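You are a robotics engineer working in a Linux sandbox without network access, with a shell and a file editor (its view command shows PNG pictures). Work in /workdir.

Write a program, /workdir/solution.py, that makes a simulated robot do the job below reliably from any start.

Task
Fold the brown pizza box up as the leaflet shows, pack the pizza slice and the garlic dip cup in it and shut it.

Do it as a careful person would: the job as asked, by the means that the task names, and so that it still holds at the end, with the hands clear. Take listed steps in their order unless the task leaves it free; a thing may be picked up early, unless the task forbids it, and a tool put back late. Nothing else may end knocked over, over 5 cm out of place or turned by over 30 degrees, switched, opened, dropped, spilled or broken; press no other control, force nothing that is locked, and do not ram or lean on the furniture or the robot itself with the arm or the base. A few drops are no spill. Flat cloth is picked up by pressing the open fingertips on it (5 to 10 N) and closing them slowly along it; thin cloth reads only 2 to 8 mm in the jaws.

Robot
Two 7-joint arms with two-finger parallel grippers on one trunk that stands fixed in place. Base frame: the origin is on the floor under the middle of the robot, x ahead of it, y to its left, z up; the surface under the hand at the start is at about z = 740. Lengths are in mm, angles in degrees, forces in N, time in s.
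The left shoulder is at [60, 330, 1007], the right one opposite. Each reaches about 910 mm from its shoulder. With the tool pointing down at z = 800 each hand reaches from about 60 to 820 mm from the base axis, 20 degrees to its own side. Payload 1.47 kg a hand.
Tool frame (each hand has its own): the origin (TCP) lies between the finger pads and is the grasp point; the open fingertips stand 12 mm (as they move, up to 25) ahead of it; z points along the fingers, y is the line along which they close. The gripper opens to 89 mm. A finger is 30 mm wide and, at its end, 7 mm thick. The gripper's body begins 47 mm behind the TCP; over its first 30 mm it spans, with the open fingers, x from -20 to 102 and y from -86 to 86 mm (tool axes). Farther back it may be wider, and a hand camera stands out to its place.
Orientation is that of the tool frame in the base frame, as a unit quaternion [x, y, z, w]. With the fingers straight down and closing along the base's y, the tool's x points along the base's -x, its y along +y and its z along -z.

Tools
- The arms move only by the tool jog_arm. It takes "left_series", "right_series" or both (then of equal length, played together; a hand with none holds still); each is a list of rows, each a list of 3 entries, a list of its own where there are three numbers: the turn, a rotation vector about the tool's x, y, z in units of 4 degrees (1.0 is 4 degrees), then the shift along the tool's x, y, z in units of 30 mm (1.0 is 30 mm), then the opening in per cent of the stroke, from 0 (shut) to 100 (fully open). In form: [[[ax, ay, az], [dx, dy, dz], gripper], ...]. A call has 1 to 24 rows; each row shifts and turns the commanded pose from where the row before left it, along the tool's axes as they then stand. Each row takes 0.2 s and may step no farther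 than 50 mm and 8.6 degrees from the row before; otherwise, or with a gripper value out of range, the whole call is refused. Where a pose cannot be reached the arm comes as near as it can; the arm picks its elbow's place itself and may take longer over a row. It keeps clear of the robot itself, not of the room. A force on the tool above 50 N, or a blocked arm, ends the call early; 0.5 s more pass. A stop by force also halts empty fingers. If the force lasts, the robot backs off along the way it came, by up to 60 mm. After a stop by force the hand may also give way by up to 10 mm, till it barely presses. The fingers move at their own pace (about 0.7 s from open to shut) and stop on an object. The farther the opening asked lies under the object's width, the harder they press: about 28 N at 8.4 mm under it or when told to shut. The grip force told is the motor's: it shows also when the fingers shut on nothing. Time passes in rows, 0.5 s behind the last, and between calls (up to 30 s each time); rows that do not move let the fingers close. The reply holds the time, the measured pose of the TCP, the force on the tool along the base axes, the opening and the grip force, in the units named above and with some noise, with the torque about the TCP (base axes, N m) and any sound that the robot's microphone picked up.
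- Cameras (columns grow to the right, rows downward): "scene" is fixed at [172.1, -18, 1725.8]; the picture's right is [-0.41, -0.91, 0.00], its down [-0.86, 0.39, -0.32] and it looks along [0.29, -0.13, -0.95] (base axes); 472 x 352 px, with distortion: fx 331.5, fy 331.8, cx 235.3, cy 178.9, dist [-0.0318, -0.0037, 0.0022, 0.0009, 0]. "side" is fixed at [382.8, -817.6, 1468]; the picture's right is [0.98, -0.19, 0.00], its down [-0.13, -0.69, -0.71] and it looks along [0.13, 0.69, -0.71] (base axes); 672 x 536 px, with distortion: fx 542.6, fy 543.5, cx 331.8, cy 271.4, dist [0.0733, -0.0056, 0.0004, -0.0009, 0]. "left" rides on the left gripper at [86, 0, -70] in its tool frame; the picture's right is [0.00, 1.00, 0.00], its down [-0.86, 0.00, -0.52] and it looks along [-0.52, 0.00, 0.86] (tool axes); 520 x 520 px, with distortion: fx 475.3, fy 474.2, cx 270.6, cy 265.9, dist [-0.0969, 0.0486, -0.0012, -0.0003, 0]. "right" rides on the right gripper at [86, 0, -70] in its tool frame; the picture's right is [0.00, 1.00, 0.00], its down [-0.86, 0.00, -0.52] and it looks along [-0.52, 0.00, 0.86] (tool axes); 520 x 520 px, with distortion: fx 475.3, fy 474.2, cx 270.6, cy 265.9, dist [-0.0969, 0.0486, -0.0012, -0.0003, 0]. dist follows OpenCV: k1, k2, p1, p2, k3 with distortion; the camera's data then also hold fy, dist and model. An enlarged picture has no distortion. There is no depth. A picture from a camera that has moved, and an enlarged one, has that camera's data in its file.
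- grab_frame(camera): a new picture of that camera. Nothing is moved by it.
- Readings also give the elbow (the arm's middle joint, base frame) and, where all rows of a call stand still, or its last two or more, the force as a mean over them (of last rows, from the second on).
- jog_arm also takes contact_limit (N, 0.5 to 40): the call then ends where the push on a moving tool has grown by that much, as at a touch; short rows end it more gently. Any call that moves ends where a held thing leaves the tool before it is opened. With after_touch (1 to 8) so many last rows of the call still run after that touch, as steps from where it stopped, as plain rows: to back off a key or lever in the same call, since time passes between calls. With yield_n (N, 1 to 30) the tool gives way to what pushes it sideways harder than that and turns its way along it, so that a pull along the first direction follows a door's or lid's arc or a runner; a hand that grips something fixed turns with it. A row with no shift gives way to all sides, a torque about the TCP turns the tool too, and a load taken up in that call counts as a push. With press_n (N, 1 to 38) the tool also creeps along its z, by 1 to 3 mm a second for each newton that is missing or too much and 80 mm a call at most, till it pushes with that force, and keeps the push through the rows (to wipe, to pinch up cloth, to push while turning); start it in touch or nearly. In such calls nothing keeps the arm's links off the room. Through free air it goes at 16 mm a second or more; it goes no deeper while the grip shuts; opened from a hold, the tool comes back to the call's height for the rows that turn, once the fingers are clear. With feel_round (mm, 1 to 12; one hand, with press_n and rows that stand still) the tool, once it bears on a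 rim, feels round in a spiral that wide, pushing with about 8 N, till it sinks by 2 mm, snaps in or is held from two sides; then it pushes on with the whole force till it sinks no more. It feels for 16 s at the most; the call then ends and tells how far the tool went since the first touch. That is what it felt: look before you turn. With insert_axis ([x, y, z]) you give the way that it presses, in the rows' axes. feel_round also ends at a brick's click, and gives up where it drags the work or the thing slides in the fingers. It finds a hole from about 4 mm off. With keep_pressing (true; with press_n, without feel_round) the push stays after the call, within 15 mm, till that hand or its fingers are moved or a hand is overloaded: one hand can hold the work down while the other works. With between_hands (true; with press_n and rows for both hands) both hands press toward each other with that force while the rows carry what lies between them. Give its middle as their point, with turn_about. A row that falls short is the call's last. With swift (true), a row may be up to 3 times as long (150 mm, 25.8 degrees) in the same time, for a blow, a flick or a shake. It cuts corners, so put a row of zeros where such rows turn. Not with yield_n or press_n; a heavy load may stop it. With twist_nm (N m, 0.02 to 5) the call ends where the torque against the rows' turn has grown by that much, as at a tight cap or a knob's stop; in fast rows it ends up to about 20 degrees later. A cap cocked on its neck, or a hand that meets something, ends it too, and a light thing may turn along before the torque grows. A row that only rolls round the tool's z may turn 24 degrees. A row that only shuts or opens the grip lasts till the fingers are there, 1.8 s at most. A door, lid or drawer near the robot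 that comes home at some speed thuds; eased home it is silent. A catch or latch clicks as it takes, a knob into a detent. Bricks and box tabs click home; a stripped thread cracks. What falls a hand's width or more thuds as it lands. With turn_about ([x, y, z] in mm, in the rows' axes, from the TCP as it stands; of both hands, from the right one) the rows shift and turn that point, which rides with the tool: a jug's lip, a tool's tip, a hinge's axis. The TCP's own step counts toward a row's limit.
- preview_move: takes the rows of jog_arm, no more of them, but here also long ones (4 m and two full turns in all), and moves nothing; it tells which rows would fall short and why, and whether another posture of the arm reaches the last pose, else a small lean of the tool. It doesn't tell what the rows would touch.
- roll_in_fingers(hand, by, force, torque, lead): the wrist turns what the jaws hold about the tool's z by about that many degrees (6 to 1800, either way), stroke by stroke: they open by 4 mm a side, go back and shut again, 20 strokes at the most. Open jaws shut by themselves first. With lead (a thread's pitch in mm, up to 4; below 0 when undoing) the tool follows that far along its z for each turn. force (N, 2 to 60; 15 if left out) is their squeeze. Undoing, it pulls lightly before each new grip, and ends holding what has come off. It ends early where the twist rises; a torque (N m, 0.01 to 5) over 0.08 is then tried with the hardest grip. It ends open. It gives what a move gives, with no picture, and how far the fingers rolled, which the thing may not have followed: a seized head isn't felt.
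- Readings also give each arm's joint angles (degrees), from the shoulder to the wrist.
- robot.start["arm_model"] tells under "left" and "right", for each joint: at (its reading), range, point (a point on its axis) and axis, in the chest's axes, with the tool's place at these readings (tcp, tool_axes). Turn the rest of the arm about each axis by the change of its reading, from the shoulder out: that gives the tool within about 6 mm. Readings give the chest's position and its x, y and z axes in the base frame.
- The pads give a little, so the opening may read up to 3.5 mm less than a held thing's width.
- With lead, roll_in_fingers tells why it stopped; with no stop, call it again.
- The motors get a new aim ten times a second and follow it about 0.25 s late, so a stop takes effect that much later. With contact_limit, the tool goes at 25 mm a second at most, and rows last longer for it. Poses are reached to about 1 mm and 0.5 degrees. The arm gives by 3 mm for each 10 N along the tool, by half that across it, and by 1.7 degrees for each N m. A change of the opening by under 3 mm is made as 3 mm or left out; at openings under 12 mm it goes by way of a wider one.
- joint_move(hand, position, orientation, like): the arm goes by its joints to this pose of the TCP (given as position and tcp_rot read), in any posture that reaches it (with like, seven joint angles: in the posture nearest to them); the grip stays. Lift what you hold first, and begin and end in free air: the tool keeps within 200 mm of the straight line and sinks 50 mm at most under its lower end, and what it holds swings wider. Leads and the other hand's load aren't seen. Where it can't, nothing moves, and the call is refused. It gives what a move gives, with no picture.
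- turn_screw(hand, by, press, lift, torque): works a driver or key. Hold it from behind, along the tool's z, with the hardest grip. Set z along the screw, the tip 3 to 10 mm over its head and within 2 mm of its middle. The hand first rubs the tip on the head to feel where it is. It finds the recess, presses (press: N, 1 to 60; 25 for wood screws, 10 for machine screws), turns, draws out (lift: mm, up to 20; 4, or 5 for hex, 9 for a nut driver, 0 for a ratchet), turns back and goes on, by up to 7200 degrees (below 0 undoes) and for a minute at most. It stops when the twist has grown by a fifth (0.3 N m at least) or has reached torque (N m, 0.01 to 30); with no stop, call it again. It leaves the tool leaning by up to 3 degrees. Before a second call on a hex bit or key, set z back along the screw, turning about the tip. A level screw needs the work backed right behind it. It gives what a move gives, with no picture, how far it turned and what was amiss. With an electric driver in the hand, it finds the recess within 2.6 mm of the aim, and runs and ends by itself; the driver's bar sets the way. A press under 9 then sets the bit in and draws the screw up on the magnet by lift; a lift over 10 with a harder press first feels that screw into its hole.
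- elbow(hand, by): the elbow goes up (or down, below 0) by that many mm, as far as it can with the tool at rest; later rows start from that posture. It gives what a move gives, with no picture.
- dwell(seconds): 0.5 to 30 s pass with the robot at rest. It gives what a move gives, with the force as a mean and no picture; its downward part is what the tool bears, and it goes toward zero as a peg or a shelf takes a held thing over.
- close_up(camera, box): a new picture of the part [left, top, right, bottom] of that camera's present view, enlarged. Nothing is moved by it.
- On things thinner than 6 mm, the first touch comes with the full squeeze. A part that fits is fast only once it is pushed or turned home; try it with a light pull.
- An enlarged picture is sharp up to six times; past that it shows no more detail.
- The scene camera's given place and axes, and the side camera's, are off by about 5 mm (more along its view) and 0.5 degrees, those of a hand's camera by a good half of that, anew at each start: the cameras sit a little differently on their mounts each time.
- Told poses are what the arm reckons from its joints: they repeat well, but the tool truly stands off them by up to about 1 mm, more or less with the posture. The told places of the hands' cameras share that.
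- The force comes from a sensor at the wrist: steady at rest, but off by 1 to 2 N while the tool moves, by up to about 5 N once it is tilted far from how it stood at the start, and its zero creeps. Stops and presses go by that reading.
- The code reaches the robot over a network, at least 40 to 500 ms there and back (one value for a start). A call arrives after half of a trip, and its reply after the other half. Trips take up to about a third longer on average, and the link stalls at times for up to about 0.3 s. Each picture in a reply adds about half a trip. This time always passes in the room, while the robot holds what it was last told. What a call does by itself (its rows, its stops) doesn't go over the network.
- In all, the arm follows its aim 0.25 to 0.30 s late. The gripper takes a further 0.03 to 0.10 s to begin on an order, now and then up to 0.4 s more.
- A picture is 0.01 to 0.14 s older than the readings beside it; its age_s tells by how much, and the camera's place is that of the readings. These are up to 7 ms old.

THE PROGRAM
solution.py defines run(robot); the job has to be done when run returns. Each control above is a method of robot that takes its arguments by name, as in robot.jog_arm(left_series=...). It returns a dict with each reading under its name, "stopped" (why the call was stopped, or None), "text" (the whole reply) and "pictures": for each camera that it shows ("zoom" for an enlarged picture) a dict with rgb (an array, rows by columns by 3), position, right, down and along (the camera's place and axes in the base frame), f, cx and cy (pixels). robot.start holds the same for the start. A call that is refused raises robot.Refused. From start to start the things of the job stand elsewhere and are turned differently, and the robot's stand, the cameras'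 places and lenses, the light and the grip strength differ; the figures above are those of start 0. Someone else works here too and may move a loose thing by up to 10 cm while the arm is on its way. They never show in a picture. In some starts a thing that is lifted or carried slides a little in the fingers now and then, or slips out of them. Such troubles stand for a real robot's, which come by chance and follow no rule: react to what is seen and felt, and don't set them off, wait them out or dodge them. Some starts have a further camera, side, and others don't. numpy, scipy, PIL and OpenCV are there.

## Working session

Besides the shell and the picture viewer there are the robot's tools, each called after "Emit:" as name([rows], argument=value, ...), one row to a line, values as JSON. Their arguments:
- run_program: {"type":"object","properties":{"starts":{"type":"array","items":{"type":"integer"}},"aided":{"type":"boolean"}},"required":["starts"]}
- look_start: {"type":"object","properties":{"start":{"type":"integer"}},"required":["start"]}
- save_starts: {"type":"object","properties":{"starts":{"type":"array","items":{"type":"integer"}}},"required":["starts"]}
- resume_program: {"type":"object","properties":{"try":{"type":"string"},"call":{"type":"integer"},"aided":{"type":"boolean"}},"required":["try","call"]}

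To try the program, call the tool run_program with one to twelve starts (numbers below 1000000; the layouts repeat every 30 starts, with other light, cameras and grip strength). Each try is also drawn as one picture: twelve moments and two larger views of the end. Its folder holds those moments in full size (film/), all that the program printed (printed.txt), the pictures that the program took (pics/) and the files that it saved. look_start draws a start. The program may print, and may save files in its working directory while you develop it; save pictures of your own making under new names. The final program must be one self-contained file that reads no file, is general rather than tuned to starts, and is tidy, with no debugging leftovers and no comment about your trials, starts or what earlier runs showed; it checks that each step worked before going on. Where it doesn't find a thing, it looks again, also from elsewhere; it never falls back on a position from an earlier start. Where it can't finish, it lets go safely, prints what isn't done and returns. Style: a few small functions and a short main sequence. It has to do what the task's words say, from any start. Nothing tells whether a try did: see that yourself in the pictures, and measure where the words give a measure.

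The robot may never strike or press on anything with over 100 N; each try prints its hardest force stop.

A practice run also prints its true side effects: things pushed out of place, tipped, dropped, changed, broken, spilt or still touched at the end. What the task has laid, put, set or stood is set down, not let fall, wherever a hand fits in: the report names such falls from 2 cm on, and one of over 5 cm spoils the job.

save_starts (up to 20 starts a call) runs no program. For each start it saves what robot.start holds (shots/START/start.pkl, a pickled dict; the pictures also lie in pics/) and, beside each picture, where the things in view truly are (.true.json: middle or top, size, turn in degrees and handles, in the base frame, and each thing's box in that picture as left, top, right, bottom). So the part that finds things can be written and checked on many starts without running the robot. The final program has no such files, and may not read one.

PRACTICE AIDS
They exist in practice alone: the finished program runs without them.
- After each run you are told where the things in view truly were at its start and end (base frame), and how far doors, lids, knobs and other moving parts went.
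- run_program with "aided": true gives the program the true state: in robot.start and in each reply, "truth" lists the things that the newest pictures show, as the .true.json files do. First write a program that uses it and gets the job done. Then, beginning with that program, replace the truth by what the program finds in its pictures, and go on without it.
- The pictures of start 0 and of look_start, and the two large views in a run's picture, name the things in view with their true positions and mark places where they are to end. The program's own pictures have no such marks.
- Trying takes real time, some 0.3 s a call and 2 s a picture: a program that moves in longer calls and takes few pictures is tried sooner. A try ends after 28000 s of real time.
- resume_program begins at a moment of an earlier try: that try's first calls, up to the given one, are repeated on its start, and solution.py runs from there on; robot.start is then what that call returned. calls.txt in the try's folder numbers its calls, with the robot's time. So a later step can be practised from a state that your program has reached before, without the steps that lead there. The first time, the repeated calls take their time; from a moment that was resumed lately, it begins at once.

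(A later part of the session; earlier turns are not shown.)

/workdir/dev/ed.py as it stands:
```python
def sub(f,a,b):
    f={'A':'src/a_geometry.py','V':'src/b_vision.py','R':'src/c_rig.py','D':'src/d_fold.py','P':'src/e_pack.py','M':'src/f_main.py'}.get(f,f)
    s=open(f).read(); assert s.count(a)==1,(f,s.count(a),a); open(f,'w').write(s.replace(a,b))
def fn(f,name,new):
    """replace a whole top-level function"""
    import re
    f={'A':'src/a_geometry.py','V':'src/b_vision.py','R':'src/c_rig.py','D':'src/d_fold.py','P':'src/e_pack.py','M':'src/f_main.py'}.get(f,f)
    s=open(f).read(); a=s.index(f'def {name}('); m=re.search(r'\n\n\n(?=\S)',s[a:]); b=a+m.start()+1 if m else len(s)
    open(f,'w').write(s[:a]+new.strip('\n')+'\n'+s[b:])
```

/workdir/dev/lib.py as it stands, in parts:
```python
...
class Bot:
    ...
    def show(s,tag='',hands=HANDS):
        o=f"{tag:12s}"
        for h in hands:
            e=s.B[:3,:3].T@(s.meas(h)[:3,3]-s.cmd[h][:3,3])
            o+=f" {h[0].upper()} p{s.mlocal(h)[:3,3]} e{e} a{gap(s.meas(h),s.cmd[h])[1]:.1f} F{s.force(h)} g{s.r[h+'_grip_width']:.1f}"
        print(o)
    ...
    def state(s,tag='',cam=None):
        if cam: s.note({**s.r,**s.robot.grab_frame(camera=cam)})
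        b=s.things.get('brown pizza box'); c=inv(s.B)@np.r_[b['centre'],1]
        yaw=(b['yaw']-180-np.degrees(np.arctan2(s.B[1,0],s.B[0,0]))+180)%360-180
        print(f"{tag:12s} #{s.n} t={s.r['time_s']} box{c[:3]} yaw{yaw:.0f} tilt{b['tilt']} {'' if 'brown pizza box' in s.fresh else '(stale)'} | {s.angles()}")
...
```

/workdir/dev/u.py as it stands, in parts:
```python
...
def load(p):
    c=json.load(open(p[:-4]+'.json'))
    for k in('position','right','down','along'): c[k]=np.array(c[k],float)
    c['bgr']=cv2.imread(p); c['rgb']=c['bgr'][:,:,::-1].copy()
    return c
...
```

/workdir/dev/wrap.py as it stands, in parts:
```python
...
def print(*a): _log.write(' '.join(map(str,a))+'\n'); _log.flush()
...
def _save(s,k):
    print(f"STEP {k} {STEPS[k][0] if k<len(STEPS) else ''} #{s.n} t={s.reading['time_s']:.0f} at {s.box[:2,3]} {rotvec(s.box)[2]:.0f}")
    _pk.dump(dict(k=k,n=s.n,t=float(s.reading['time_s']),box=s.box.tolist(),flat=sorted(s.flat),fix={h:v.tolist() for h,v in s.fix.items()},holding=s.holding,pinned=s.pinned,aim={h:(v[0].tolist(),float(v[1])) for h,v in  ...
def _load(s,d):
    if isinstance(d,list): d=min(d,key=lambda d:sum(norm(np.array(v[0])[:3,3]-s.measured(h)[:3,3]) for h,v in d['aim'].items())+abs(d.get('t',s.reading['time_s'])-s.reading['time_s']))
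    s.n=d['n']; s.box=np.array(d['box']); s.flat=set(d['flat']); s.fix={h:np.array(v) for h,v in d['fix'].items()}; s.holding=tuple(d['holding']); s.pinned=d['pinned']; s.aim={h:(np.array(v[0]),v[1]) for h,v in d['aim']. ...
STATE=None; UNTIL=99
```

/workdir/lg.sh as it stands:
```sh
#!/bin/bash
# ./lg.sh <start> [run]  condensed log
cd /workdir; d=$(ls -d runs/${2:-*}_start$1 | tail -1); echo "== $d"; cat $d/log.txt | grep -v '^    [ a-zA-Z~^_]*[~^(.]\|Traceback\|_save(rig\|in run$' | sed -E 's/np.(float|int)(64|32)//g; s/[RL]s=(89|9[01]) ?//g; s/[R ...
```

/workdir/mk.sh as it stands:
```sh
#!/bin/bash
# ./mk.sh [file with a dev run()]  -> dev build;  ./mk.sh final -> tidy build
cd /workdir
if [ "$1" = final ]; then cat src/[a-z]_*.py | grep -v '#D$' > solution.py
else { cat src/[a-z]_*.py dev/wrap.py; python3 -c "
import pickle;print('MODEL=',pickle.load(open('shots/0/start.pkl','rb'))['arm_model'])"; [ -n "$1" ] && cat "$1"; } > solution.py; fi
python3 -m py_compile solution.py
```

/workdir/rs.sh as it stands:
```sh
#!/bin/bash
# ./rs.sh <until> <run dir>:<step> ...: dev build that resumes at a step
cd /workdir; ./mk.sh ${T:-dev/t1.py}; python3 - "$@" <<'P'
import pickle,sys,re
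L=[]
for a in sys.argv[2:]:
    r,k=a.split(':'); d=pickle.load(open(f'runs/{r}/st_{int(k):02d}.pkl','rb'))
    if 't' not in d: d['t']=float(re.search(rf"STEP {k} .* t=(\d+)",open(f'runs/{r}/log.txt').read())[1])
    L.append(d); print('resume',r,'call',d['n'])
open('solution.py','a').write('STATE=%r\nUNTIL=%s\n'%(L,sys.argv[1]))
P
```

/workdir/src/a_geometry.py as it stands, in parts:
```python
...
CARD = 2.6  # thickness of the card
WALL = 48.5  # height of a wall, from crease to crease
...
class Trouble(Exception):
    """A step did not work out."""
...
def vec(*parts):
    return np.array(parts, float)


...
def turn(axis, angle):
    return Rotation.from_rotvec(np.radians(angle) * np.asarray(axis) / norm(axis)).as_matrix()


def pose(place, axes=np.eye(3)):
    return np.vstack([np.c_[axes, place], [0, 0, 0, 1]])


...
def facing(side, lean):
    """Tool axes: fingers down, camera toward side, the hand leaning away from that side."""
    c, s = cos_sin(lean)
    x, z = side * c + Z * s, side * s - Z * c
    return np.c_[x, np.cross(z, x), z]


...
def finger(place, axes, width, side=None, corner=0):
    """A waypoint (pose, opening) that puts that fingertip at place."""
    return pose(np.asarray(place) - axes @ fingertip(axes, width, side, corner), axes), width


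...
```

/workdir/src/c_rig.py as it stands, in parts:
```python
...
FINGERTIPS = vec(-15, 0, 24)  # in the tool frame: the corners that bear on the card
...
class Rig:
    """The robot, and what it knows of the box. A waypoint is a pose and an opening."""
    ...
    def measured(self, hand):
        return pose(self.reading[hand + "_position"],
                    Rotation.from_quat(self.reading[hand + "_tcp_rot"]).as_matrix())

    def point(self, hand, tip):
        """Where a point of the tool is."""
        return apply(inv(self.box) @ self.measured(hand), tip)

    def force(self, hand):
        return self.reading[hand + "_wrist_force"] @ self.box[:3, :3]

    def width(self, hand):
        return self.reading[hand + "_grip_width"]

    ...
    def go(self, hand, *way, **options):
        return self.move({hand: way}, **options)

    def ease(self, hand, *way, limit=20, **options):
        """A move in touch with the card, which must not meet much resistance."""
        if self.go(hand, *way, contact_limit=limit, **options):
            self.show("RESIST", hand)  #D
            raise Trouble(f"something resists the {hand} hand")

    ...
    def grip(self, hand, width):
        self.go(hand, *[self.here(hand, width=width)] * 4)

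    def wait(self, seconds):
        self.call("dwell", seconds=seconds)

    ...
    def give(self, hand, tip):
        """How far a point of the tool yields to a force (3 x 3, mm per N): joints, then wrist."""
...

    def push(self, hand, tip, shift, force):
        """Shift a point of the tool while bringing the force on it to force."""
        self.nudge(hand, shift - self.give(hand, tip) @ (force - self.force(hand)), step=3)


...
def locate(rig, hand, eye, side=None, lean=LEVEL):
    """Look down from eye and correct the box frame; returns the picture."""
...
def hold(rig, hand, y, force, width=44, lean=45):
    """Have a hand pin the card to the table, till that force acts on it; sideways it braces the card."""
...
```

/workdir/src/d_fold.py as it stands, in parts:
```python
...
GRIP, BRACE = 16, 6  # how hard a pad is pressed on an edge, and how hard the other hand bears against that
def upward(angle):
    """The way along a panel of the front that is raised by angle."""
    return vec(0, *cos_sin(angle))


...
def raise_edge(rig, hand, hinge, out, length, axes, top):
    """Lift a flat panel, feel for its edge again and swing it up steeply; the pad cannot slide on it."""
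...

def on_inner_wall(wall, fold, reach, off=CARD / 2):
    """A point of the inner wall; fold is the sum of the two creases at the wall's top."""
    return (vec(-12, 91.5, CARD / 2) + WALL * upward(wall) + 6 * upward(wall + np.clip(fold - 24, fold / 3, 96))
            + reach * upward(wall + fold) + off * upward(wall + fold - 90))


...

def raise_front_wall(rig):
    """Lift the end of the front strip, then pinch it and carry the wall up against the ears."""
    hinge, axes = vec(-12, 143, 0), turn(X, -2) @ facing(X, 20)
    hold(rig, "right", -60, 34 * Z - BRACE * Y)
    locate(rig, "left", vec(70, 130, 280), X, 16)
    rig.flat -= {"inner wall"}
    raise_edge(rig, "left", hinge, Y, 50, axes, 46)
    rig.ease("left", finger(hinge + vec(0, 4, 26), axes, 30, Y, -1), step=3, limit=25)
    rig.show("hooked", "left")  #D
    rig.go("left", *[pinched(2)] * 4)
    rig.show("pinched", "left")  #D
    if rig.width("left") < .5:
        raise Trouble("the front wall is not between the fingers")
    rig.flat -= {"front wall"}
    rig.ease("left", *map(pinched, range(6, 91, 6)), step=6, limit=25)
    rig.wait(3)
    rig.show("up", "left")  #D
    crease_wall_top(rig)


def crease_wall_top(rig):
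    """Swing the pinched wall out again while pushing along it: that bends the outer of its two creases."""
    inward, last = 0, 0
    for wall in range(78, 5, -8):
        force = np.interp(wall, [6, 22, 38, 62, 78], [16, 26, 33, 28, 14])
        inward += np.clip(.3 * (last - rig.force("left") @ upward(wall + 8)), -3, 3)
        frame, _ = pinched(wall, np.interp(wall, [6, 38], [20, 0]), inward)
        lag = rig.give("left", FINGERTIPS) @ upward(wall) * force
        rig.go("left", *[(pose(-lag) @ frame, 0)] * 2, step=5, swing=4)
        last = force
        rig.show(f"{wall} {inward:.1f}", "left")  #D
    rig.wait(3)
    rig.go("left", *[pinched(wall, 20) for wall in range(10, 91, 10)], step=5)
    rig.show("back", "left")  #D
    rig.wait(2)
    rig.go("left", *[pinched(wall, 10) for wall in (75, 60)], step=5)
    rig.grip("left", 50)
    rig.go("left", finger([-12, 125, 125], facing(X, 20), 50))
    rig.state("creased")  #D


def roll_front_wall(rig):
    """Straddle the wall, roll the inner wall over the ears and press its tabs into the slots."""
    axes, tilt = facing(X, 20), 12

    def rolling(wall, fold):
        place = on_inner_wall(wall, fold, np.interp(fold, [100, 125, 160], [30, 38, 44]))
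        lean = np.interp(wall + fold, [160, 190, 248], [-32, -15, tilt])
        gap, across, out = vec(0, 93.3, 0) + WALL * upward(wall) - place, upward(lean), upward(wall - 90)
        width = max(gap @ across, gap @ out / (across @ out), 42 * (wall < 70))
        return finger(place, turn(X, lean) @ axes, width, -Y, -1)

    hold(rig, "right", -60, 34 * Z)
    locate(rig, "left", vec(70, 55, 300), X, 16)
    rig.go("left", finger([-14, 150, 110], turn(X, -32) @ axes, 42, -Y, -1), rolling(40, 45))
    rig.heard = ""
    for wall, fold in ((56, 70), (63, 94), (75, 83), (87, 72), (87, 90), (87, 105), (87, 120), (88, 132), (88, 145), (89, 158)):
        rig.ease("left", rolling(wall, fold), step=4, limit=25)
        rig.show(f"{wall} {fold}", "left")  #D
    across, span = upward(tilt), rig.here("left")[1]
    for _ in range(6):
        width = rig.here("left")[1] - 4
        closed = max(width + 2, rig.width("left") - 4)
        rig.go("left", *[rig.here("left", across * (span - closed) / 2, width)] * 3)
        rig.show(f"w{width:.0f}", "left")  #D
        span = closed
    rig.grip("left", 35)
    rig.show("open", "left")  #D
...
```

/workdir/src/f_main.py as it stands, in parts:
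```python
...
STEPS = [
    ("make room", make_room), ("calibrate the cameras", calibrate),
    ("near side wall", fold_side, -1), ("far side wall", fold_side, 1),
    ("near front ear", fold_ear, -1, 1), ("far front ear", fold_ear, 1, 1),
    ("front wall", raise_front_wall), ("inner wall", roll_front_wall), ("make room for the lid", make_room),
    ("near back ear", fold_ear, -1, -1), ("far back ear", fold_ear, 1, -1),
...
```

```bash
cd /workdir; ls -t dev | tr '\n' ' '; echo; ls runs/043_start13 runs/068_start28 | grep -v "^g_\|^st_" | tr '\n' ' '; echo; for r in runs/0[2-6]*; do f=$r/log.txt; [ -f $f ] || f=$r/printed.txt; n=$(grep -c "wt=" $f 2>/dev/null); c=$(grep -c "click, click\|heard: click" $f 2>/dev/null); p=$(grep -m1 "^pinched" $f | sed -E 's/.*(fw=[-0-9]+ )?(wt=[-0-9]+ iw=[-0-9]+).*/\2/' | cut -c1-20); q=$(grep -m1 "^creased" $f | sed -E 's/.*(fw=[-0-9]+ (wt=[-0-9]+ )?iw=[-0-9]+).*/\1/' | cut -c1-24); [ -n "$p$q" ] && echo "$(basename $r) clicks=$c | $p | $q"; done
```

```text
mock2.py lifts.py t1.py ft.py wrap.py ed.py vt2.py t2.py vt1.py col.py lay.py lib_v1.py steps_v1.py steps.py r2.py lib.py mock.py go.py reach.py e7.py e6.py e5.py e3.py fitc.py e4.py e2.py v2.py kin.py mont.py e1.py u.py 
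runs/043_start13: calls.txt film film.png log.txt pics printed.txt q.txt solution.py  runs/068_start28: calls.txt film film.png log.txt map_10.png pics printed.txt q.txt solution.py 
032_start1 clicks=0 |  | fw=89 wt=84 iw=95
041_start13 clicks=0 | wt=62 iw=20 | 
042_start13 clicks=0 | wt=24 iw=60 | 
045_start13 clicks=0 | wt=24 iw=58 | 
046_start0 clicks=0 | wt=43 iw=42 | 
047_start13 clicks=0 | wt=24 iw=60 | 
050_start13 clicks=0 |  | fw=52 wt=26 iw=20
051_start13 clicks=1 |  | fw=52 wt=29 iw=19
052_start13 clicks=0 |  | fw=52 wt=10 iw=19
054_start13 clicks=0 | wt=72 iw=17 | fw=25 wt=67 iw=2
055_start10 clicks=0 | wt=70 iw=18 | fw=42 wt=50 iw=-1
055_start13 clicks=0 | wt=18 iw=72 | fw=43 wt=8 iw=39
055_start2 clicks=0 | wt=72 iw=17 | creased    #165 t=303 bo
055_start21 clicks=0 | wt=58 iw=32 | fw=40 wt=52 iw=-2
056_start13 clicks=1 | wt=23 iw=66 | fw=39 wt=40 iw=11
063_start0 clicks=1 | wt=22 iw=68 | fw=36 wt=48 iw=6
063_start16 clicks=0 | wt=76 iw=14 | 
063_start28 clicks=1 | wt=19 iw=71 | fw=35 wt=43 iw=11
063_start7 clicks=1 | wt=30 iw=60 | fw=38 wt=48 iw=5
065_start16 clicks=1 | wt=55 iw=34 | fw=42 wt=49 iw=1
068_start0 clicks=0 | wt=7 iw=83 | fw=44 iw=46
068_start10 clicks=0 | wt=7 iw=84 | fw=43 iw=47
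068_start16 clicks=0 | wt=8 iw=84 | fw=44 wt=3 iw=43
068_start21 clicks=0 | wt=2 iw=89 | fw=44 iw=48
068_start28 clicks=0 | wt=5 iw=86 | fw=41 iw=50
068_start7 clicks=0 | wt=5 iw=86 | fw=43 iw=49
```

```bash
cd /workdir; cp -r src /tmp/src_068; cat > /tmp/e.py <<'E'
import sys,re; sys.path.insert(0,'dev')
from ed import *
sub('R','''    def push(self, hand, tip, shift, force):''','''    def follow(self, hand, waypoint):
        """Go to a waypoint, making up for how far the arm lags under its load."""
        lag = (self.aim[hand][0] - self.measured(hand))[:3, 3] @ self.box[:3, :3]
        self.go(hand, *[(pose(lag) @ waypoint[0], waypoint[1])] * 2, step=3)

    def push(self, hand, tip, shift, force):''')
s=open('src/d_fold.py').read()
a=s.index('def crease_wall_top'); b=s.index('def roll_front_wall'); s=s[:a]+s[b:]
s=s.replace('''    crease_wall_top(rig)
''','''    rig.go("left", pinched(75), pinched(60), step=8)
    rig.grip("left", 50)
    rig.go("left", finger([-12, 140, 125], facing(X, 20), 50))
    rig.state("creased")  #D
''')
open('src/d_fold.py','w').write(s)
fn('D','pinched','''
def pinched(wall):
    """The waypoint that holds the inner wall upright by its root."""
    return finger(on_inner_wall(wall, 90 - wall, 7, 0), facing(X, 20), 0, None, -1)
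''')
sub('D','''    def rolling(wall, fold):
        place = on_inner_wall(wall, fold, np.interp(fold, [100, 125, 160], [30, 38, 44]))
        lean = np.interp(wall + fold, [160, 190, 248], [-32, -15, tilt])
''','''    def rolling(wall, fold, reach, lean=-32):
        place = on_inner_wall(wall, fold, reach)
''')
sub('D',"42 * (wall < 70))","30 * (fold < 75))")
sub('D','''    rig.go("left", finger([-14, 150, 110], turn(X, -32) @ axes, 42, -Y, -1), rolling(40, 45))
    rig.heard = ""
    for wall, fold in ((56, 70), (63, 94), (75, 83), (87, 72), (87, 90), (87, 105), (87, 120), (88, 132), (88, 145), (89, 158)):
        rig.ease("left", rolling(wall, fold), step=4, limit=25)
        rig.show(f"{wall} {fold}", "left")  #D
''','''    rig.go("left", rolling(40, 10, 90), rolling(42, 10, 25))
    rig.heard = ""
    rig.ease("left", rolling(60, 10, 25), rolling(78, 10, 20), rolling(85, 15, 9), step=4)
    rig.show("root", "left")  #D
    for fold in range(25, 116, 10):  # only a push close to the root bends the outer one of the two creases
        rig.follow("left", rolling(89, fold, 9))
        rig.show(f"{fold}", "left")  #D
        if norm(rig.force("left")) > 28:
            break
    rig.wait(3)
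    for wall, fold, reach, lean in ((87, 100, 20, -20), (87, 120, 36, -7), (88, 132, 39, -1), (88, 145, 41, 5), (89, 158, 44, tilt)):
        rig.ease("left", rolling(wall, fold, reach, lean), step=4, limit=25)
        rig.show(f"{wall} {fold}", "left")  #D
''')
E
python3 /tmp/e.py; cat > dev/t3.py <<'E'

def run(robot):
    rig=Rig(robot); k0=_load(rig,STATE) if STATE else 0
    try:
        for k in range(k0,min(UNTIL,len(STEPS))):
            _save(rig,k); STEPS[k][1](rig,*STEPS[k][2:])
        _save(rig,k+1)
    except Exception: print(_tb.format_exc())
E
./mk.sh dev/t1.py; FAST=1 python3 dev/mock2.py 28 2>&1 | tail -30;  T=dev/t3.py ./rs.sh 8 068_start28:6 068_start16:6 068_start21:6
```

```text
28 calls 439 time 648 close  short []
resume 068_start28 call 155
resume 068_start16 call 182
resume 068_start21 call 153
```

Emit:
resume_program(try="068_start28", call=155, aided=true)

```text
start 28: the program ran to its end; ended at 376 s after 63 calls; force stops 0; side effects: lunch box is still touched; picture: runs/069_start28/film.png
truly, at the start (base frame, mm): brown pizza box middle [488.0, 40.0, 741.0], turned 175.0 degrees; pizza slice middle [776.0, 80.0, 750.0], turned -74.0 degrees; brown pizza box inside top [488.0, 38.0, 743.0], turned 175.0 degrees; garlic dip cup middle [593.0, 333.0, 752.0], turned -110.0 degrees; brown pizza box lid middle [467.0, -185.0, 741.0], turned to 0.0 degrees (shut 90.0, open 0.0); brown pizza box back wall middle [478.0, -75.0, 741.0], turned to -0.0 degrees (shut 90.0, open 0.0); brown pizza box right lid wing middle [366.0, -179.0, 741.0], turned to 0.0 degrees (shut 90.0, open 0.0); brown pizza box right back ear middle [368.0, -64.0, 741.0], turned to 0.0 degrees (shut 90.0, open 0.0); brown pizza box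 left lid wing middle [567.0, -198.0, 741.0], turned to 0.0 degrees (shut 90.0, open 0.0); brown pizza box right front ear middle [390.0, 167.0, 741.0], turned to -0.0 degrees (shut 90.0, open 0.0); brown pizza box left back ear middle [588.0, -85.0, 741.0], turned to 0.0 degrees (shut 90.0, open 0.0); brown pizza box lid flap middle [457.0, -291.0, 741.0], turned to 0.0 degrees (shut 90.0, open 0.0); brown pizza box inner wall middle [505.0, 209.0, 741.0], turned to 0.0 degrees (shut 90.0, open 0.0); brown pizza box wall top middle [502.0, 183.0, 741.0], turned to -0.0 degrees (shut 90.0, open 0.0); brown pizza box front wall middle [499.0, 155.0, 741.0], turned to -0.0 degrees (shut 90.0, open 0.0); brown pizza box right side middle [378.0, 51.0, 741.0], turned to 0.0 degrees (shut 90.0, open 0.0)
truly, at the end (base frame, mm): brown pizza box middle [524.0, -125.0, 741.0], turned -180.0 degrees; pizza slice middle [776.0, 80.0, 750.0], turned -74.0 degrees; brown pizza box inside top [524.0, -126.0, 743.0], turned -180.0 degrees; garlic dip cup middle [593.0, 333.0, 752.0], turned -110.0 degrees; brown pizza box back wall middle [524.0, -240.0, 742.0], turned to 0.4 degrees (shut 90.0, open 0.0); brown pizza box inner wall middle [523.0, -25.0, 797.0], turned to 70.4 degrees (shut 90.0, open 0.0); brown pizza box right back ear middle [426.0, -238.0, 765.0], turned to -24.5 degrees (shut 90.0, open 0.0); brown pizza box right side middle [437.0, -125.0, 766.0], turned to 89.3 degrees (shut 90.0, open 0.0); brown pizza box left back ear middle [617.0, -239.0, 765.0], turned to -12.0 degrees (shut 90.0, open 0.0); brown pizza box wall top middle [523.0, -4.0, 783.0], turned to 30.7 degrees (shut 90.0, open 0.0); brown pizza box left side middle [612.0, -124.0, 766.0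], turned to 86.4 degrees (shut 90.0, open 0.0); brown pizza box front wall middle [523.0, -18.0, 761.0], turned to 52.9 degrees (shut 90.0, open 0.0); brown pizza box right front ear middle [466.0, -35.0, 766.0], turned to 86.9 degrees (shut 90.0, open 0.0); brown pizza box left front ear middle [582.0, -34.0, 767.0], turned to 84.7 degrees (shut 90.0, open 0.0); brown pizza box lid middle [524.0, -351.0, 742.0], turned to -0.5 degrees (shut 90.0, open 0.0); brown pizza box right lid wing middle [423.0, -354.0, 742.0], turned to 0.2 degrees (shut 90.0, open 0.0)
truly, parts that move: brown pizza box lid turns from 90 (shut) to 0 (open) degrees: 0 at the start, -0.5 to 0.1 on the way, -0.5 at the end; brown pizza box back wall turns from 90 (shut) to 0 (open) degrees: -0 at the start, -0.2 to 0.4 on the way, 0.4 at the end; brown pizza box right lid wing turns from 90 (shut) to 0 (open) degrees: 0 at the start, 0 to 0.2 on the way, 0.2 at the end; brown pizza box right back ear turns from 90 (shut) to 0 (open) degrees: 0 at the start, -51.5 to 0 on the way, -24.5 at the end; brown pizza box left lid wing turns from 90 (shut) to 0 (open) degrees: 0 at the start, 0 to 0.2 on the way, 0.2 at the end; brown pizza box right front ear turns from 90 (shut) to 0 (open) degrees: -0 at the start, -51.6 to 144.5 on the way, 86.9 at the end; brown pizza box left back ear turns from 90 (shut) to 0 (open) degrees: 0 at the start, -27.9 to 0.1 on the way, -12 at the end; brown pizza box lid flap turns from 90 (shut) to 0 (open) degrees: 0 at the start, 0 to 0.2 on the way, 0.2 at the end
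```

```bash
cd /workdir; cat > l7.sh <<'E'
#!/bin/bash
cd /workdir; ./lg.sh $1 $2 | awk '/STEP 6 /{p=1} /STEP 8 /{p=0} p||/^==/' | sed -E 's/[RL]s=8[2-8] //g; s/[RL][fb]e=8[2-8] //g' | grep -v '^ z='| cut -c1-130
E
chmod +x l7.sh; ./l7.sh 28
```

```text
== runs/069_start28
STEP 6 front wall #155 t=276 at [521.8 -123.3] 0
hold R p[-2.4 -66.8 29.1] F[-0.2 -3.9 34.5] g46.8 | 
locate 84 #158 t=280 box[0.9 0.1] yaw-0.2 | 
 lift z0=0.2 at=-1.3 F0=[0. 0.1 -0.2] F=[-1. 16.4 4.9]
released #169 t=298 box[1.8 -0.9] yaw-0.2 | fw=1 iw=18 
edge L p[-1.6 144.6 20.4] F[0.8 0.5 -0.1] g88.8 | iw=19 
hook L p[-1. 115.6 55.1] e[0.6 2.3 0.4] F[-1.3 4.1 2.] g88.8 | fw=6 wt=13 iw=53 
hooked L p[-5.1 134.4 55.3] e[1.2 1.4 0.5] F[1.5 2.1 0.6] g30.5 | fw=5 wt=10 iw=70 
pinched L p[-4.8 145.2 46.7] e[1.4 2.8 3.3] F[-0.4 6.5 6.9] g3.2 | wt=6 iw=84 
up L p[-4.8 90.2 100.9] e[1.5 -1.3 10.1] F[-2.2 4.1 14.6] g3.2 | fw=90 wt=-3 iw=3 
creased #178 t=318 box[1.8 -0.9] yaw-0.2 | fw=49 wt=1 iw=27 
STEP 7 inner wall #178 t=318 at [521.1 -123.1] 0
hold R p[-1. -68. 28.9] F[-1.8 -1.3 34.8] g46.8 | fw=49 wt=1 iw=27 
locate 20 #181 t=321 box[0.9 -0.] yaw-0.2 | fw=49 wt=1 iw=27 
root L p[-6.2 124.4 82.] e[0.2 1.2 1.2] F[0.2 1.6 1.9] g30.0 | fw=83 wt=3 iw=34 
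25 L p[-5.9 116.7 80.1] e[0.7 1. 0.8] F[1.5 1.7 1.3] g30.0 | fw=90 wt=3 iw=34 
35 L p[-6.1 115.6 80.1] e[0.9 1.6 0.9] F[1.6 2.6 1.6] g30.0 | fw=90 wt=4 iw=34 
45 L p[-6.3 113.4 79.1] e[1. 2.3 1.2] F[1.3 3.2 2.6] g30.0 | fw=91 wt=5 iw=39 
55 L p[-5.9 110.1 78.5] e[1.4 1.8 2.3] F[1.2 3.3 4.] g30.5 | fw=91 wt=8 iw=45 
65 L p[-6. 108.7 77.1] e[1.8 1.8 3.8] F[1. 3.8 6.6] g30.8 | fw=91 wt=9 iw=52 
75 L p[-6.5 102.4 78.6] e[1.8 2.1 5.2] F[0.9 4.4 9.] g17.5 | Rfe=104 Lfe=100 fw=92 wt=12 iw=60 
85 L p[-6.2 100.7 76.6] e[2. 1.3 7.4] F[0.3 5.1 11.9] g18.0 | Rfe=110 Lfe=104 fw=92 wt=15 iw=69 
95 L p[-6.5 100.7 73.5] e[2. 0.9 9.1] F[-1.4 5.6 15.] g18.5 | Rfe=111 Lfe=105 fw=92 wt=26 iw=71 
105 L p[-6.3 101.1 72.6] e[2.2 1.1 12.5] F[-3.4 7.2 21.5] g18.8 | Rfe=112 Lfe=106 fw=92 wt=34 iw=62 
115 L p[-6.4 100.5 71.8] e[2.3 0.5 17.7] F[-5.7 9.4 29.9] g19.2 | Rfe=113 Lfe=108 fw=92 wt=44 iw=50 
87 100 L p[-4.6 92. 75.6] e[1.7 0.4 3.5] F[1.5 1.5 5.2] g30.5 | Rfe=94 Lfe=94 fw=91 wt=44 iw=48 
87 120 L p[-5.4 78.4 62.1] e[0.7 -0.1 2.8] F[0. 1.9 5.7] g44.0 | fw=88 wt=48 iw=71 
88 132 L p[-4.8 76. 58.3] e[1.4 -0.1 5.6] F[-0.1 1.5 9.9] g42.8 | fw=89 wt=49 iw=81 
88 145 L p[-4.3 74.4 54.7] e[1.9 -2.7 7.9] F[1.2 -0.6 11.4] g43.2 | fw=90 wt=48 iw=90 
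89 158 L p[-3.8 74.4 51.8] e[2.5 -4.3 11.6] F[-0.2 -1.1 17.6] g42.5 | fw=90 wt=48 iw=101 
w30 L p[-4.1 75.4 50.2] e[2.2 -1. 10.4] F[-0.8 1.9 16.7] g40.5 | fw=90 wt=48 iw=110 
w26 L p[-4.2 75.9 49.9] e[2.1 -1.4 9.9] F[-0.6 1.7 16.6] g39.5 | fw=90 wt=49 iw=112 
w22 L p[-4.5 77.2 49.3] e[1.8 -0.6 9.2] F[-2. 2.5 16.5] g36.5 | fw=90 wt=52 iw=121 
w18 L p[-4.6 77.5 49.3] e[1.7 -1.8 8.9] F[-0.5 0.3 14.2] g36.0 | fw=90 wt=54 iw=121 
w14 L p[-4.7 77.6 49.3] e[1.6 -1.9 8.9] F[-0.2 0.6 14.] g35.5 | fw=90 wt=56 iw=121 
w10 L p[-4.7 77.7 49.3] e[1.6 -2.1 8.8] F[-0.4 0.6 14.2] g35.5 | fw=90 wt=57 iw=121 
open L p[-5.8 76.1 51.] e[0.5 -3.7 10.5] F[-1. -0.5 3.2] g36.8 | fw=88 wt=46 iw=109 
top L p[-3.8 89.1 80.4] F[0.4 0.9 0.] g0.0 | fw=52 wt=34 iw=84 
top L p[-3.2 88.9 79.6] e[0.6 -0.2 1.7] F[-0.5 -0.4 2.8] g0.0 | fw=52 wt=34 iw=84 
top L p[-3. 87.8 78.9] e[0.8 -1.3 3.5] F[-2. 0.5 5.3] g0.0 | fw=53 wt=34 iw=85 
top L p[-3.2 87.4 77.5] e[0.6 -1.7 4.6] F[-1.9 -0.1 6.8] g0.0 | fw=53 wt=35 iw=87 
 line 819, in roll_front_wall
<run_path>.Trouble: the tabs do not click in
```

```bash
cd /workdir; grep -A22 "^root" runs/069_start28/log.txt | sed -E 's/L p.*F\[/F[/; s/Rbe.*//; s/  +/ /g'; echo; grep -A17 "^56 70" runs/063_start28/log.txt | sed -E 's/L p.*F\[/F[/; s/Rbe.*//; s/  +/ /g'; ls shots/28/pics | head -20; python3 - <<'E'
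import json,glob
d=json.load(open(glob.glob('/workdir/shots/28/pics/*scene*.true.json')[0]))
d=d if isinstance(d,list) else d['things']
for x in d:
    if any(k in x['name'] for k in('wall top','inner','front wall','right front ear')): print({k:v for k,v in x.items() if k not in('box',)})
E
```

```text
root F[0.2 1.6 1.9] g30.0 | Rs=84 Ls=82 Rfe=88 Lfe=88 fw=83 wt=3 iw=34 
25 F[1.5 1.7 1.3] g30.0 | Rs=84 Ls=82 Rfe=90 Lfe=90 fw=90 wt=3 iw=34 
35 F[1.6 2.6 1.6] g30.0 | Rs=84 Ls=82 Rfe=90 Lfe=90 fw=90 wt=4 iw=34 
45 F[1.3 3.2 2.6] g30.0 | Rs=84 Ls=82 Rfe=90 Lfe=91 fw=91 wt=5 iw=39 
55 F[1.2 3.3 4. ] g30.5 | Rs=84 Ls=82 Rfe=91 Lfe=91 fw=91 wt=8 iw=45 
65 F[1. 3.8 6.6] g30.8 | Rs=84 Ls=82 Rfe=91 Lfe=91 fw=91 wt=9 iw=52 
75 F[0.9 4.4 9. ] g17.5 | Rs=84 Ls=82 Rfe=104 Lfe=100 fw=92 wt=12 iw=60 
85 F[ 0.3 5.1 11.9] g18.0 | Rs=84 Ls=82 Rfe=110 Lfe=104 fw=92 wt=15 iw=69 
95 F[-1.4 5.6 15. ] g18.5 | Rs=84 Ls=82 Rfe=111 Lfe=105 fw=92 wt=26 iw=71 
105 F[-3.4 7.2 21.5] g18.8 | Rs=84 Ls=82 Rfe=112 Lfe=106 fw=92 wt=34 iw=62 
115 F[-5.7 9.4 29.9] g19.2 | Rs=84 Ls=83 Rfe=113 Lfe=108 fw=92 wt=44 iw=50 
87 100 F[1.5 1.5 5.2] g30.5 | Rs=85 Ls=84 Rfe=94 Lfe=94 fw=91 wt=44 iw=48 
87 120 F[0. 1.9 5.7] g44.0 | Rs=85 Ls=84 Rfe=89 Lfe=90 fw=88 wt=48 iw=71 
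88 132 F[-0.1 1.5 9.9] g42.8 | Rs=85 Ls=85 Rfe=91 Lfe=91 fw=89 wt=49 iw=81 
88 145 F[ 1.2 -0.6 11.4] g43.2 | Rs=85 Ls=85 Rfe=92 Lfe=92 fw=90 wt=48 iw=90 
89 158 F[-0.2 -1.1 17.6] g42.5 | Rs=86 Ls=86 Rfe=91 Lfe=91 fw=90 wt=48 iw=101 
w30 F[-0.8 1.9 16.7] g40.5 | Rs=87 Ls=87 Rfe=91 Lfe=91 fw=90 wt=48 iw=110 
w26 F[-0.6 1.7 16.6] g39.5 | Rs=87 Ls=87 Rfe=91 Lfe=91 fw=90 wt=49 iw=112 
w22 F[-2. 2.5 16.5] g36.5 | Rs=88 Ls=88 Rfe=90 Lfe=90 fw=90 wt=52 iw=121 
w18 F[-0.5 0.3 14.2] g36.0 | Rs=88 Ls=88 Rfe=90 Lfe=90 fw=90 wt=54 iw=121 
w14 F[-0.2 0.6 14. ] g35.5 | Rs=88 Ls=88 Rfe=90 Lfe=90 fw=90 wt=56 iw=121 
w10 F[-0.4 0.6 14.2] g35.5 | Rs=88 Ls=88 Rfe=90 Lfe=90 fw=90 wt=57 iw=121 
open F[-1. -0.5 3.2] g36.8 | Rs=88 Ls=88 Rfe=90 Lfe=90 fw=88 wt=46 iw=109 

56 70 F[ 0.5 0.9 -0.1] g42.0 | Rs=84 Ls=82 Rfe=83 Lfe=82 fw=52 wt=58 iw=19 
63 94 F[0.8 1.6 0.8] g42.0 | Rs=84 Ls=82 Rfe=84 Lfe=83 fw=60 wt=70 iw=26 
75 83 F[-0.2 2.4 1.4] g37.2 | Rs=84 Ls=82 Rfe=87 Lfe=87 fw=75 wt=60 iw=22 
87 72 F[0.4 3. 0.4] g38.5 | Rs=84 Ls=82 Rfe=89 Lfe=90 fw=85 wt=54 iw=19 
87 90 F[1. 2. 1.7] g38.0 | Rs=84 Ls=83 Rfe=93 Lfe=94 fw=88 wt=57 iw=30 
87 105 F[0.4 0.8 1.9] g38.0 | Rs=86 Ls=86 Rfe=94 Lfe=94 fw=89 wt=68 iw=34 
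87 120 F[-0.6 0.4 1.9] g40.8 | Rs=88 Ls=88 Rfe=90 Lfe=90 fw=88 wt=80 iw=38 
88 132 F[0.1 0.7 3.1] g38.5 | Rs=89 Ls=89 Rfe=91 Lfe=91 fw=89 wt=87 iw=41 
88 145 F[-0.2 0.6 2.8] g36.0 | Rs=90 Ls=90 Rfe=90 Lfe=91 fw=89 wt=95 iw=46 
89 158 F[ 0.2 -0.2 3.9] g34.0 | Rs=90 Ls=90 Rfe=90 Lfe=90 fw=90 wt=97 iw=56 
w29 F[0.4 0.7 3.2] g31.2 | Rs=90 Ls=90 Rfe=90 Lfe=90 fw=90 wt=97 iw=60 
w25 F[ 1. -1.3 2.8] g29.5 | Rs=90 Ls=90 Rfe=90 Lfe=90 fw=90 wt=94 iw=64 
w21 F[-0.5 -0.2 4.5] g26.5 | Rs=90 Ls=90 Rfe=90 Lfe=90 fw=90 wt=84 iw=78 
w17 F[-0. -0.5 4.5] g22.5 | Rs=90 Ls=90 Rfe=90 Lfe=90 fw=90 wt=75 iw=92 
w13 F[ 0.2 -0.7 4.1] g18.8 | Rs=90 Ls=90 Rfe=91 Lfe=91 fw=90 wt=70 iw=104 
w9 F[-0.2 0.8 5.1] g14.5 | Rs=90 Ls=90 Rfe=90 Lfe=90 fw=90 wt=70 iw=110 
open F[ 0. 0.3 -0.1] g35.2 | Rs=90 Ls=89 Rfe=90 Lfe=90 fw=90 wt=76 iw=103 
 >> heard: click, click
000_left.json
000_left.png
000_left.true.json
000_right.json
000_right.png
000_right.true.json
000_scene.json
000_scene.png
000_scene.true.json
000_side.json
000_side.png
000_side.true.json
{'name': 'brown pizza box right front ear', 'centre': [390.0, 167.0, 741.0], 'handles': [[396.0, 190.0, 741.0]], 'moves': 'turns', 'axis': [1.0, -0.09, 0.0], 'pivot': [386.0, 138.0, 741.0], 'now': -0.0, 'shut_open': [90.0, 0.0]}
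{'name': 'brown pizza box inner wall', 'centre': [505.0, 209.0, 741.0], 'handles': [[506.0, 225.0, 741.0]], 'moves': 'turns', 'axis': [1.0, -0.09, 0.0], 'pivot': [502.0, 186.0, 741.0], 'now': 0.0, 'shut_open': [90.0, 0.0]}
{'name': 'brown pizza box wall top', 'centre': [502.0, 183.0, 741.0], 'moves': 'turns', 'axis': [1.0, -0.09, 0.0], 'pivot': [502.0, 179.0, 741.0], 'now': -0.0, 'shut_open': [90.0, 0.0]}
{'name': 'brown pizza box front wall', 'centre': [499.0, 155.0, 741.0], 'moves': 'turns', 'axis': [1.0, -0.09, 0.0], 'pivot': [497.0, 131.0, 741.0], 'now': -0.0, 'shut_open': [90.0, 0.0]}
```

```bash
cd /workdir; for s in 28 21; do awk '/STEP 2 /{p=1} /^56 70/{p=0} p' runs/068_start$s/log.txt | grep "^bent\|^locate\|^ear\|^released\|^hook \|^pinched\|^up\|^creased\|^back" | sed -E 's/^([a-z]+).*\|/\1/; s/Rbe.*//; s/  +/ /g' | tr '\n' ';'; echo; echo; done
```

```text
locate ;released Rs=12;hook Rs=67;bent Rs=153 Rfe=-52 ;locate Rs=89 Rfe=-25 ;locate Rs=89 Rfe=-25 ;released Rs=89 Ls=15 Rfe=-25 ;hook Rs=89 Ls=70 Rfe=-25 ;bent Rs=89 Ls=147 Rfe=-25 Lfe=-28 ;locate Rs=89 Ls=86 Rfe=-25 Lfe=-12 ;locate Rs=89 Ls=86 Rfe=-25 ;ear Rs=91 Ls=86 Rfe=144 Lfe=-12 ;locate Rs=87 Ls=86 Rfe=83 ;locate Rs=87 Ls=86 Rfe=83 ;ear Rs=87 Ls=90 Rfe=83 Lfe=144 ;locate Rs=87 Ls=85 Rfe=83 Lfe=82 ;locate Rs=87 Ls=85 Rfe=83 Lfe=82 ;released Rs=87 Ls=85 Rfe=83 Lfe=82 iw=18 ;hook Rs=87 Ls=85 Rfe=83 Lfe=82 fw=4 wt=13 iw=54 ;pinched Rs=87 Ls=85 Rfe=83 Lfe=82 wt=5 iw=86 ;up Rs=85 Ls=83 Rfe=90 Lfe=90 fw=90 wt=-3 iw=3 ;back Rs=84 Ls=82 Rfe=88 Lfe=88 fw=83 wt=-1 iw=31 ;creased Rs=84 Ls=82 Rfe=83 Lfe=82 fw=41 iw=50 ;locate Rs=84 Ls=82 Rfe=83 Lfe=82 fw=41 iw=50 ;

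locate ;released Rs=12;hook Rs=67;bent Rs=156 Rfe=-64 ;locate Rs=92 Rfe=-33 ;locate Rs=92 Rfe=-33 ;released Rs=92 Ls=14 Rfe=-33 ;hook Rs=92 Ls=70 Rfe=-33 ;bent Rs=92 Ls=146 Rfe=-33 Lfe=-28 ;locate Rs=92 Ls=86 Rfe=-33 Lfe=-12 ;locate Rs=92 Ls=86 Lfe=-12 ;ear Rs=91 Ls=86 Rfe=145 Lfe=-11 ;locate Rs=88 Ls=86 Rfe=84 ;locate Rs=88 Ls=86 Rfe=84 ;ear Rs=88 Ls=89 Rfe=84 Lfe=145 ;locate Rs=88 Ls=85 Rfe=84 Lfe=84 ;locate Rs=88 Ls=85 Rfe=84 Lfe=84 ;released Rs=88 Ls=85 Rfe=84 Lfe=83 fw=1 iw=18 ;hook Rs=88 Ls=85 Rfe=84 Lfe=83 fw=5 wt=13 iw=54 ;pinched Rs=88 Ls=85 Rfe=84 Lfe=83 wt=2 iw=89 ;up Rs=87 Ls=84 Rfe=90 Lfe=91 fw=91 wt=-2 iw=2 ;back Rs=86 Ls=83 Rfe=89 Lfe=89 fw=86 wt=-2 iw=28 ;creased Rs=86 Ls=83 Rfe=84 Lfe=84 fw=44 iw=48 ;locate Rs=86 Ls=83 Rfe=84 Lfe=84 fw=44 iw=48 ;
```

```bash
cd /workdir; cp /tmp/src_068/* src/; cat > /tmp/e.py <<'E'
import sys,re; sys.path.insert(0,'dev')
from ed import *
fn('D','pinched','''
def pinched(wall, tilt, radius=WALL + 6, width=0):
    """The waypoint that holds the inner wall by its root, radius from the front wall's foot."""
    root = vec(-12, 91.5, CARD / 2) + radius * upward(wall)
    return finger(root + 7 * upward(90 + tilt), turn(X, tilt) @ facing(X, 20), width, None, -1)
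''')
fn('D','raise_front_wall','''
def raise_front_wall(rig):
    """Lift the end of the front strip, pinch it and carry the wall up against the ears."""
    hold(rig, "right", -60, 34 * Z - BRACE * Y)
    locate(rig, "left", vec(70, 130, 280), X, 16)
    rig.flat -= {"inner wall"}
    raise_edge(rig, "left", vec(-12, 143, 0), Y, 50, turn(X, -2) @ facing(X, 20), 46)
    rig.ease("left", pinched(24, -20, 64, 16), pinched(2, -20, 49, 16), step=4, limit=25)
    rig.show("hooked", "left")  #D
    rig.go("left", *[pinched(2, -20, 54)] * 4)
    rig.show("pinched", "left")  #D
    if rig.width("left") < .5:
        raise Trouble("the front wall is not between the fingers")
    rig.flat -= {"front wall"}
    radius = crease_wall_top(rig)
    rig.ease("left", *[pinched(wall, 20, radius + wall / 22) for wall in range(42, 91, 6)], step=6, limit=25)
    rig.wait(3)
    rig.show("up", "left")  #D
    rig.go("left", *[pinched(wall, 10, radius + 4) for wall in (75, 60)], step=5)
    rig.grip("left", 50)
    rig.go("left", finger([-12, 125, 125], facing(X, 20), 50))
    rig.state("creased")  #D
''')
fn('D','crease_wall_top','''
def crease_wall_top(rig):
    """Tilt the pinched inner wall in while pushing along the front wall: that bends the outer of the two
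    creases between them. Returns how far the pinched root then is from the front wall's foot."""
    radius = WALL + 6
    for wall, tilt, force in ((8, -20, 8), (12, -15, 15), (14, -5, 20), (16, 5, 22), (18, 15, 24), (20, 25, 26),
                              (22, 30, 27), (26, 30, 28), (32, 30, 28), (36, 25, 0)):
        lag = rig.give("left", FINGERTIPS) @ upward(wall) * force
        rig.go("left", *[(pose(-lag) @ pinched(wall, tilt, radius)[0], 0)] * 3, step=4, swing=4)
        root = rig.point("left", FINGERTIPS) - 7 * upward(90 + tilt)
        radius = max(WALL - 12, (root - 91.5 * Y) @ upward(wall))
        rig.show(f"{wall} {radius:.1f}", "left")  #D
    return radius
''')
sub('D','''    """A point of the inner wall; fold is the sum of the two creases at the wall's top."""''','''    """A point on the inner wall's outer face; fold is the sum of the two creases at the wall's top."""''')
sub('D','def on_inner_wall(wall, fold, reach, off=CARD / 2):','def on_inner_wall(wall, fold, reach):')
sub('D','+ off * upward(wall + fold - 90))','+ CARD / 2 * upward(wall + fold - 90))')
E
python3 /tmp/e.py;  ./mk.sh dev/t1.py; for s in 28 16 21; do FAST=1 python3 dev/mock2.py $s 2>&1 | tail -3; done;  T=dev/t3.py ./rs.sh 8 068_start28:6 068_start16:6 068_start21:6
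```

```text
28 calls 442 time 655 close  short []
16 calls 416 time 624 close  short []
21 calls 441 time 654 close  short []
resume 068_start28 call 155
resume 068_start16 call 182
resume 068_start21 call 153
```

Emit:
resume_program(try="068_start28", call=155, aided=true)

```text
start 28: the program ran to its end; ended at 372 s after 58 calls; force stops 0; side effects: lunch box is still touched; picture: runs/070_start28/film.png
truly, at the start (base frame, mm): brown pizza box middle [488.0, 40.0, 741.0], turned 175.0 degrees; pizza slice middle [776.0, 80.0, 750.0], turned -74.0 degrees; brown pizza box inside top [488.0, 38.0, 743.0], turned 175.0 degrees; garlic dip cup middle [593.0, 333.0, 752.0], turned -110.0 degrees; brown pizza box lid middle [467.0, -185.0, 741.0], turned to 0.0 degrees (shut 90.0, open 0.0); brown pizza box back wall middle [478.0, -75.0, 741.0], turned to -0.0 degrees (shut 90.0, open 0.0); brown pizza box right lid wing middle [366.0, -179.0, 741.0], turned to 0.0 degrees (shut 90.0, open 0.0); brown pizza box right back ear middle [368.0, -64.0, 741.0], turned to 0.0 degrees (shut 90.0, open 0.0); brown pizza box left lid wing middle [567.0, -198.0, 741.0], turned to 0.0 degrees (shut 90.0, open 0.0); brown pizza box right front ear middle [390.0, 167.0, 741.0], turned to -0.0 degrees (shut 90.0, open 0.0); brown pizza box left back ear middle [588.0, -85.0, 741.0], turned to 0.0 degrees (shut 90.0, open 0.0); brown pizza box lid flap middle [457.0, -291.0, 741.0], turned to 0.0 degrees (shut 90.0, open 0.0); brown pizza box inner wall middle [505.0, 209.0, 741.0], turned to 0.0 degrees (shut 90.0, open 0.0); brown pizza box wall top middle [502.0, 183.0, 741.0], turned to -0.0 degrees (shut 90.0, open 0.0); brown pizza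 box front wall middle [499.0, 155.0, 741.0], turned to -0.0 degrees (shut 90.0, open 0.0); brown pizza box right side middle [378.0, 51.0, 741.0], turned to 0.0 degrees (shut 90.0, open 0.0)
truly, at the end (base frame, mm): brown pizza box middle [523.0, -126.0, 741.0], turned -179.0 degrees; pizza slice middle [776.0, 80.0, 750.0], turned -74.0 degrees; brown pizza box inside top [523.0, -128.0, 743.0], turned -179.0 degrees; garlic dip cup middle [593.0, 333.0, 752.0], turned -110.0 degrees; brown pizza box back wall middle [524.0, -242.0, 742.0], turned to 0.6 degrees (shut 90.0, open 0.0); brown pizza box right back ear middle [427.0, -240.0, 765.0], turned to -24.5 degrees (shut 90.0, open 0.0); brown pizza box right side middle [437.0, -127.0, 766.0], turned to 89.7 degrees (shut 90.0, open 0.0); brown pizza box left back ear middle [617.0, -239.0, 765.0], turned to -12.0 degrees (shut 90.0, open 0.0); brown pizza box wall top middle [522.0, -37.0, 790.0], turned to 81.2 degrees (shut 90.0, open 0.0); brown pizza box left side middle [610.0, -125.0, 766.0], turned to 88.8 degrees (shut 90.0, open 0.0); brown pizza box inner wall middle [522.0, -41.0, 767.0], turned to 97.9 degrees (shut 90.0, open 0.0); brown pizza box front wall middle [522.0, -34.0, 766.0], turned to 89.5 degrees (shut 90.0, open 0.0); brown pizza box right front ear middle [465.0, -38.0, 766.0], turned to 89.6 degrees (shut 90.0, open 0.0); brown pizza box left front ear middle [580.0, -37.0, 766.0], turned to 89.6 degrees (shut 90.0, open 0.0); brown pizza box lid middle [526.0, -352.0, 742.0], turned to -0.6 degrees (shut 90.0, open 0.0); brown pizza box right lid wing middle [425.0, -356.0, 742.0], turned to 0.2 degrees (shut 90.0, open 0.0)
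truly, parts that move: brown pizza box lid turns from 90 (shut) to 0 (open) degrees: 0 at the start, -0.7 to 0 on the way, -0.6 at the end; brown pizza box back wall turns from 90 (shut) to 0 (open) degrees: -0 at the start, -0 to 1.6 on the way, 0.6 at the end; brown pizza box right lid wing turns from 90 (shut) to 0 (open) degrees: 0 at the start, 0 to 0.2 on the way, 0.2 at the end; brown pizza box right back ear turns from 90 (shut) to 0 (open) degrees: 0 at the start, -24.6 to 0 on the way, -24.5 at the end; brown pizza box left lid wing turns from 90 (shut) to 0 (open) degrees: 0 at the start, 0 to 0 on the way, 0 at the end; brown pizza box right front ear turns from 90 (shut) to 0 (open) degrees: -0 at the start, -0 to 93.6 on the way, 89.6 at the end; brown pizza box left back ear turns from 90 (shut) to 0 (open) degrees: 0 at the start, -12.2 to 0 on the way, -12 at the end; brown pizza box lid flap turns from 90 (shut) to 0 (open) degrees: 0 at the start, 0 to 0 on the way, 0 at the end
```

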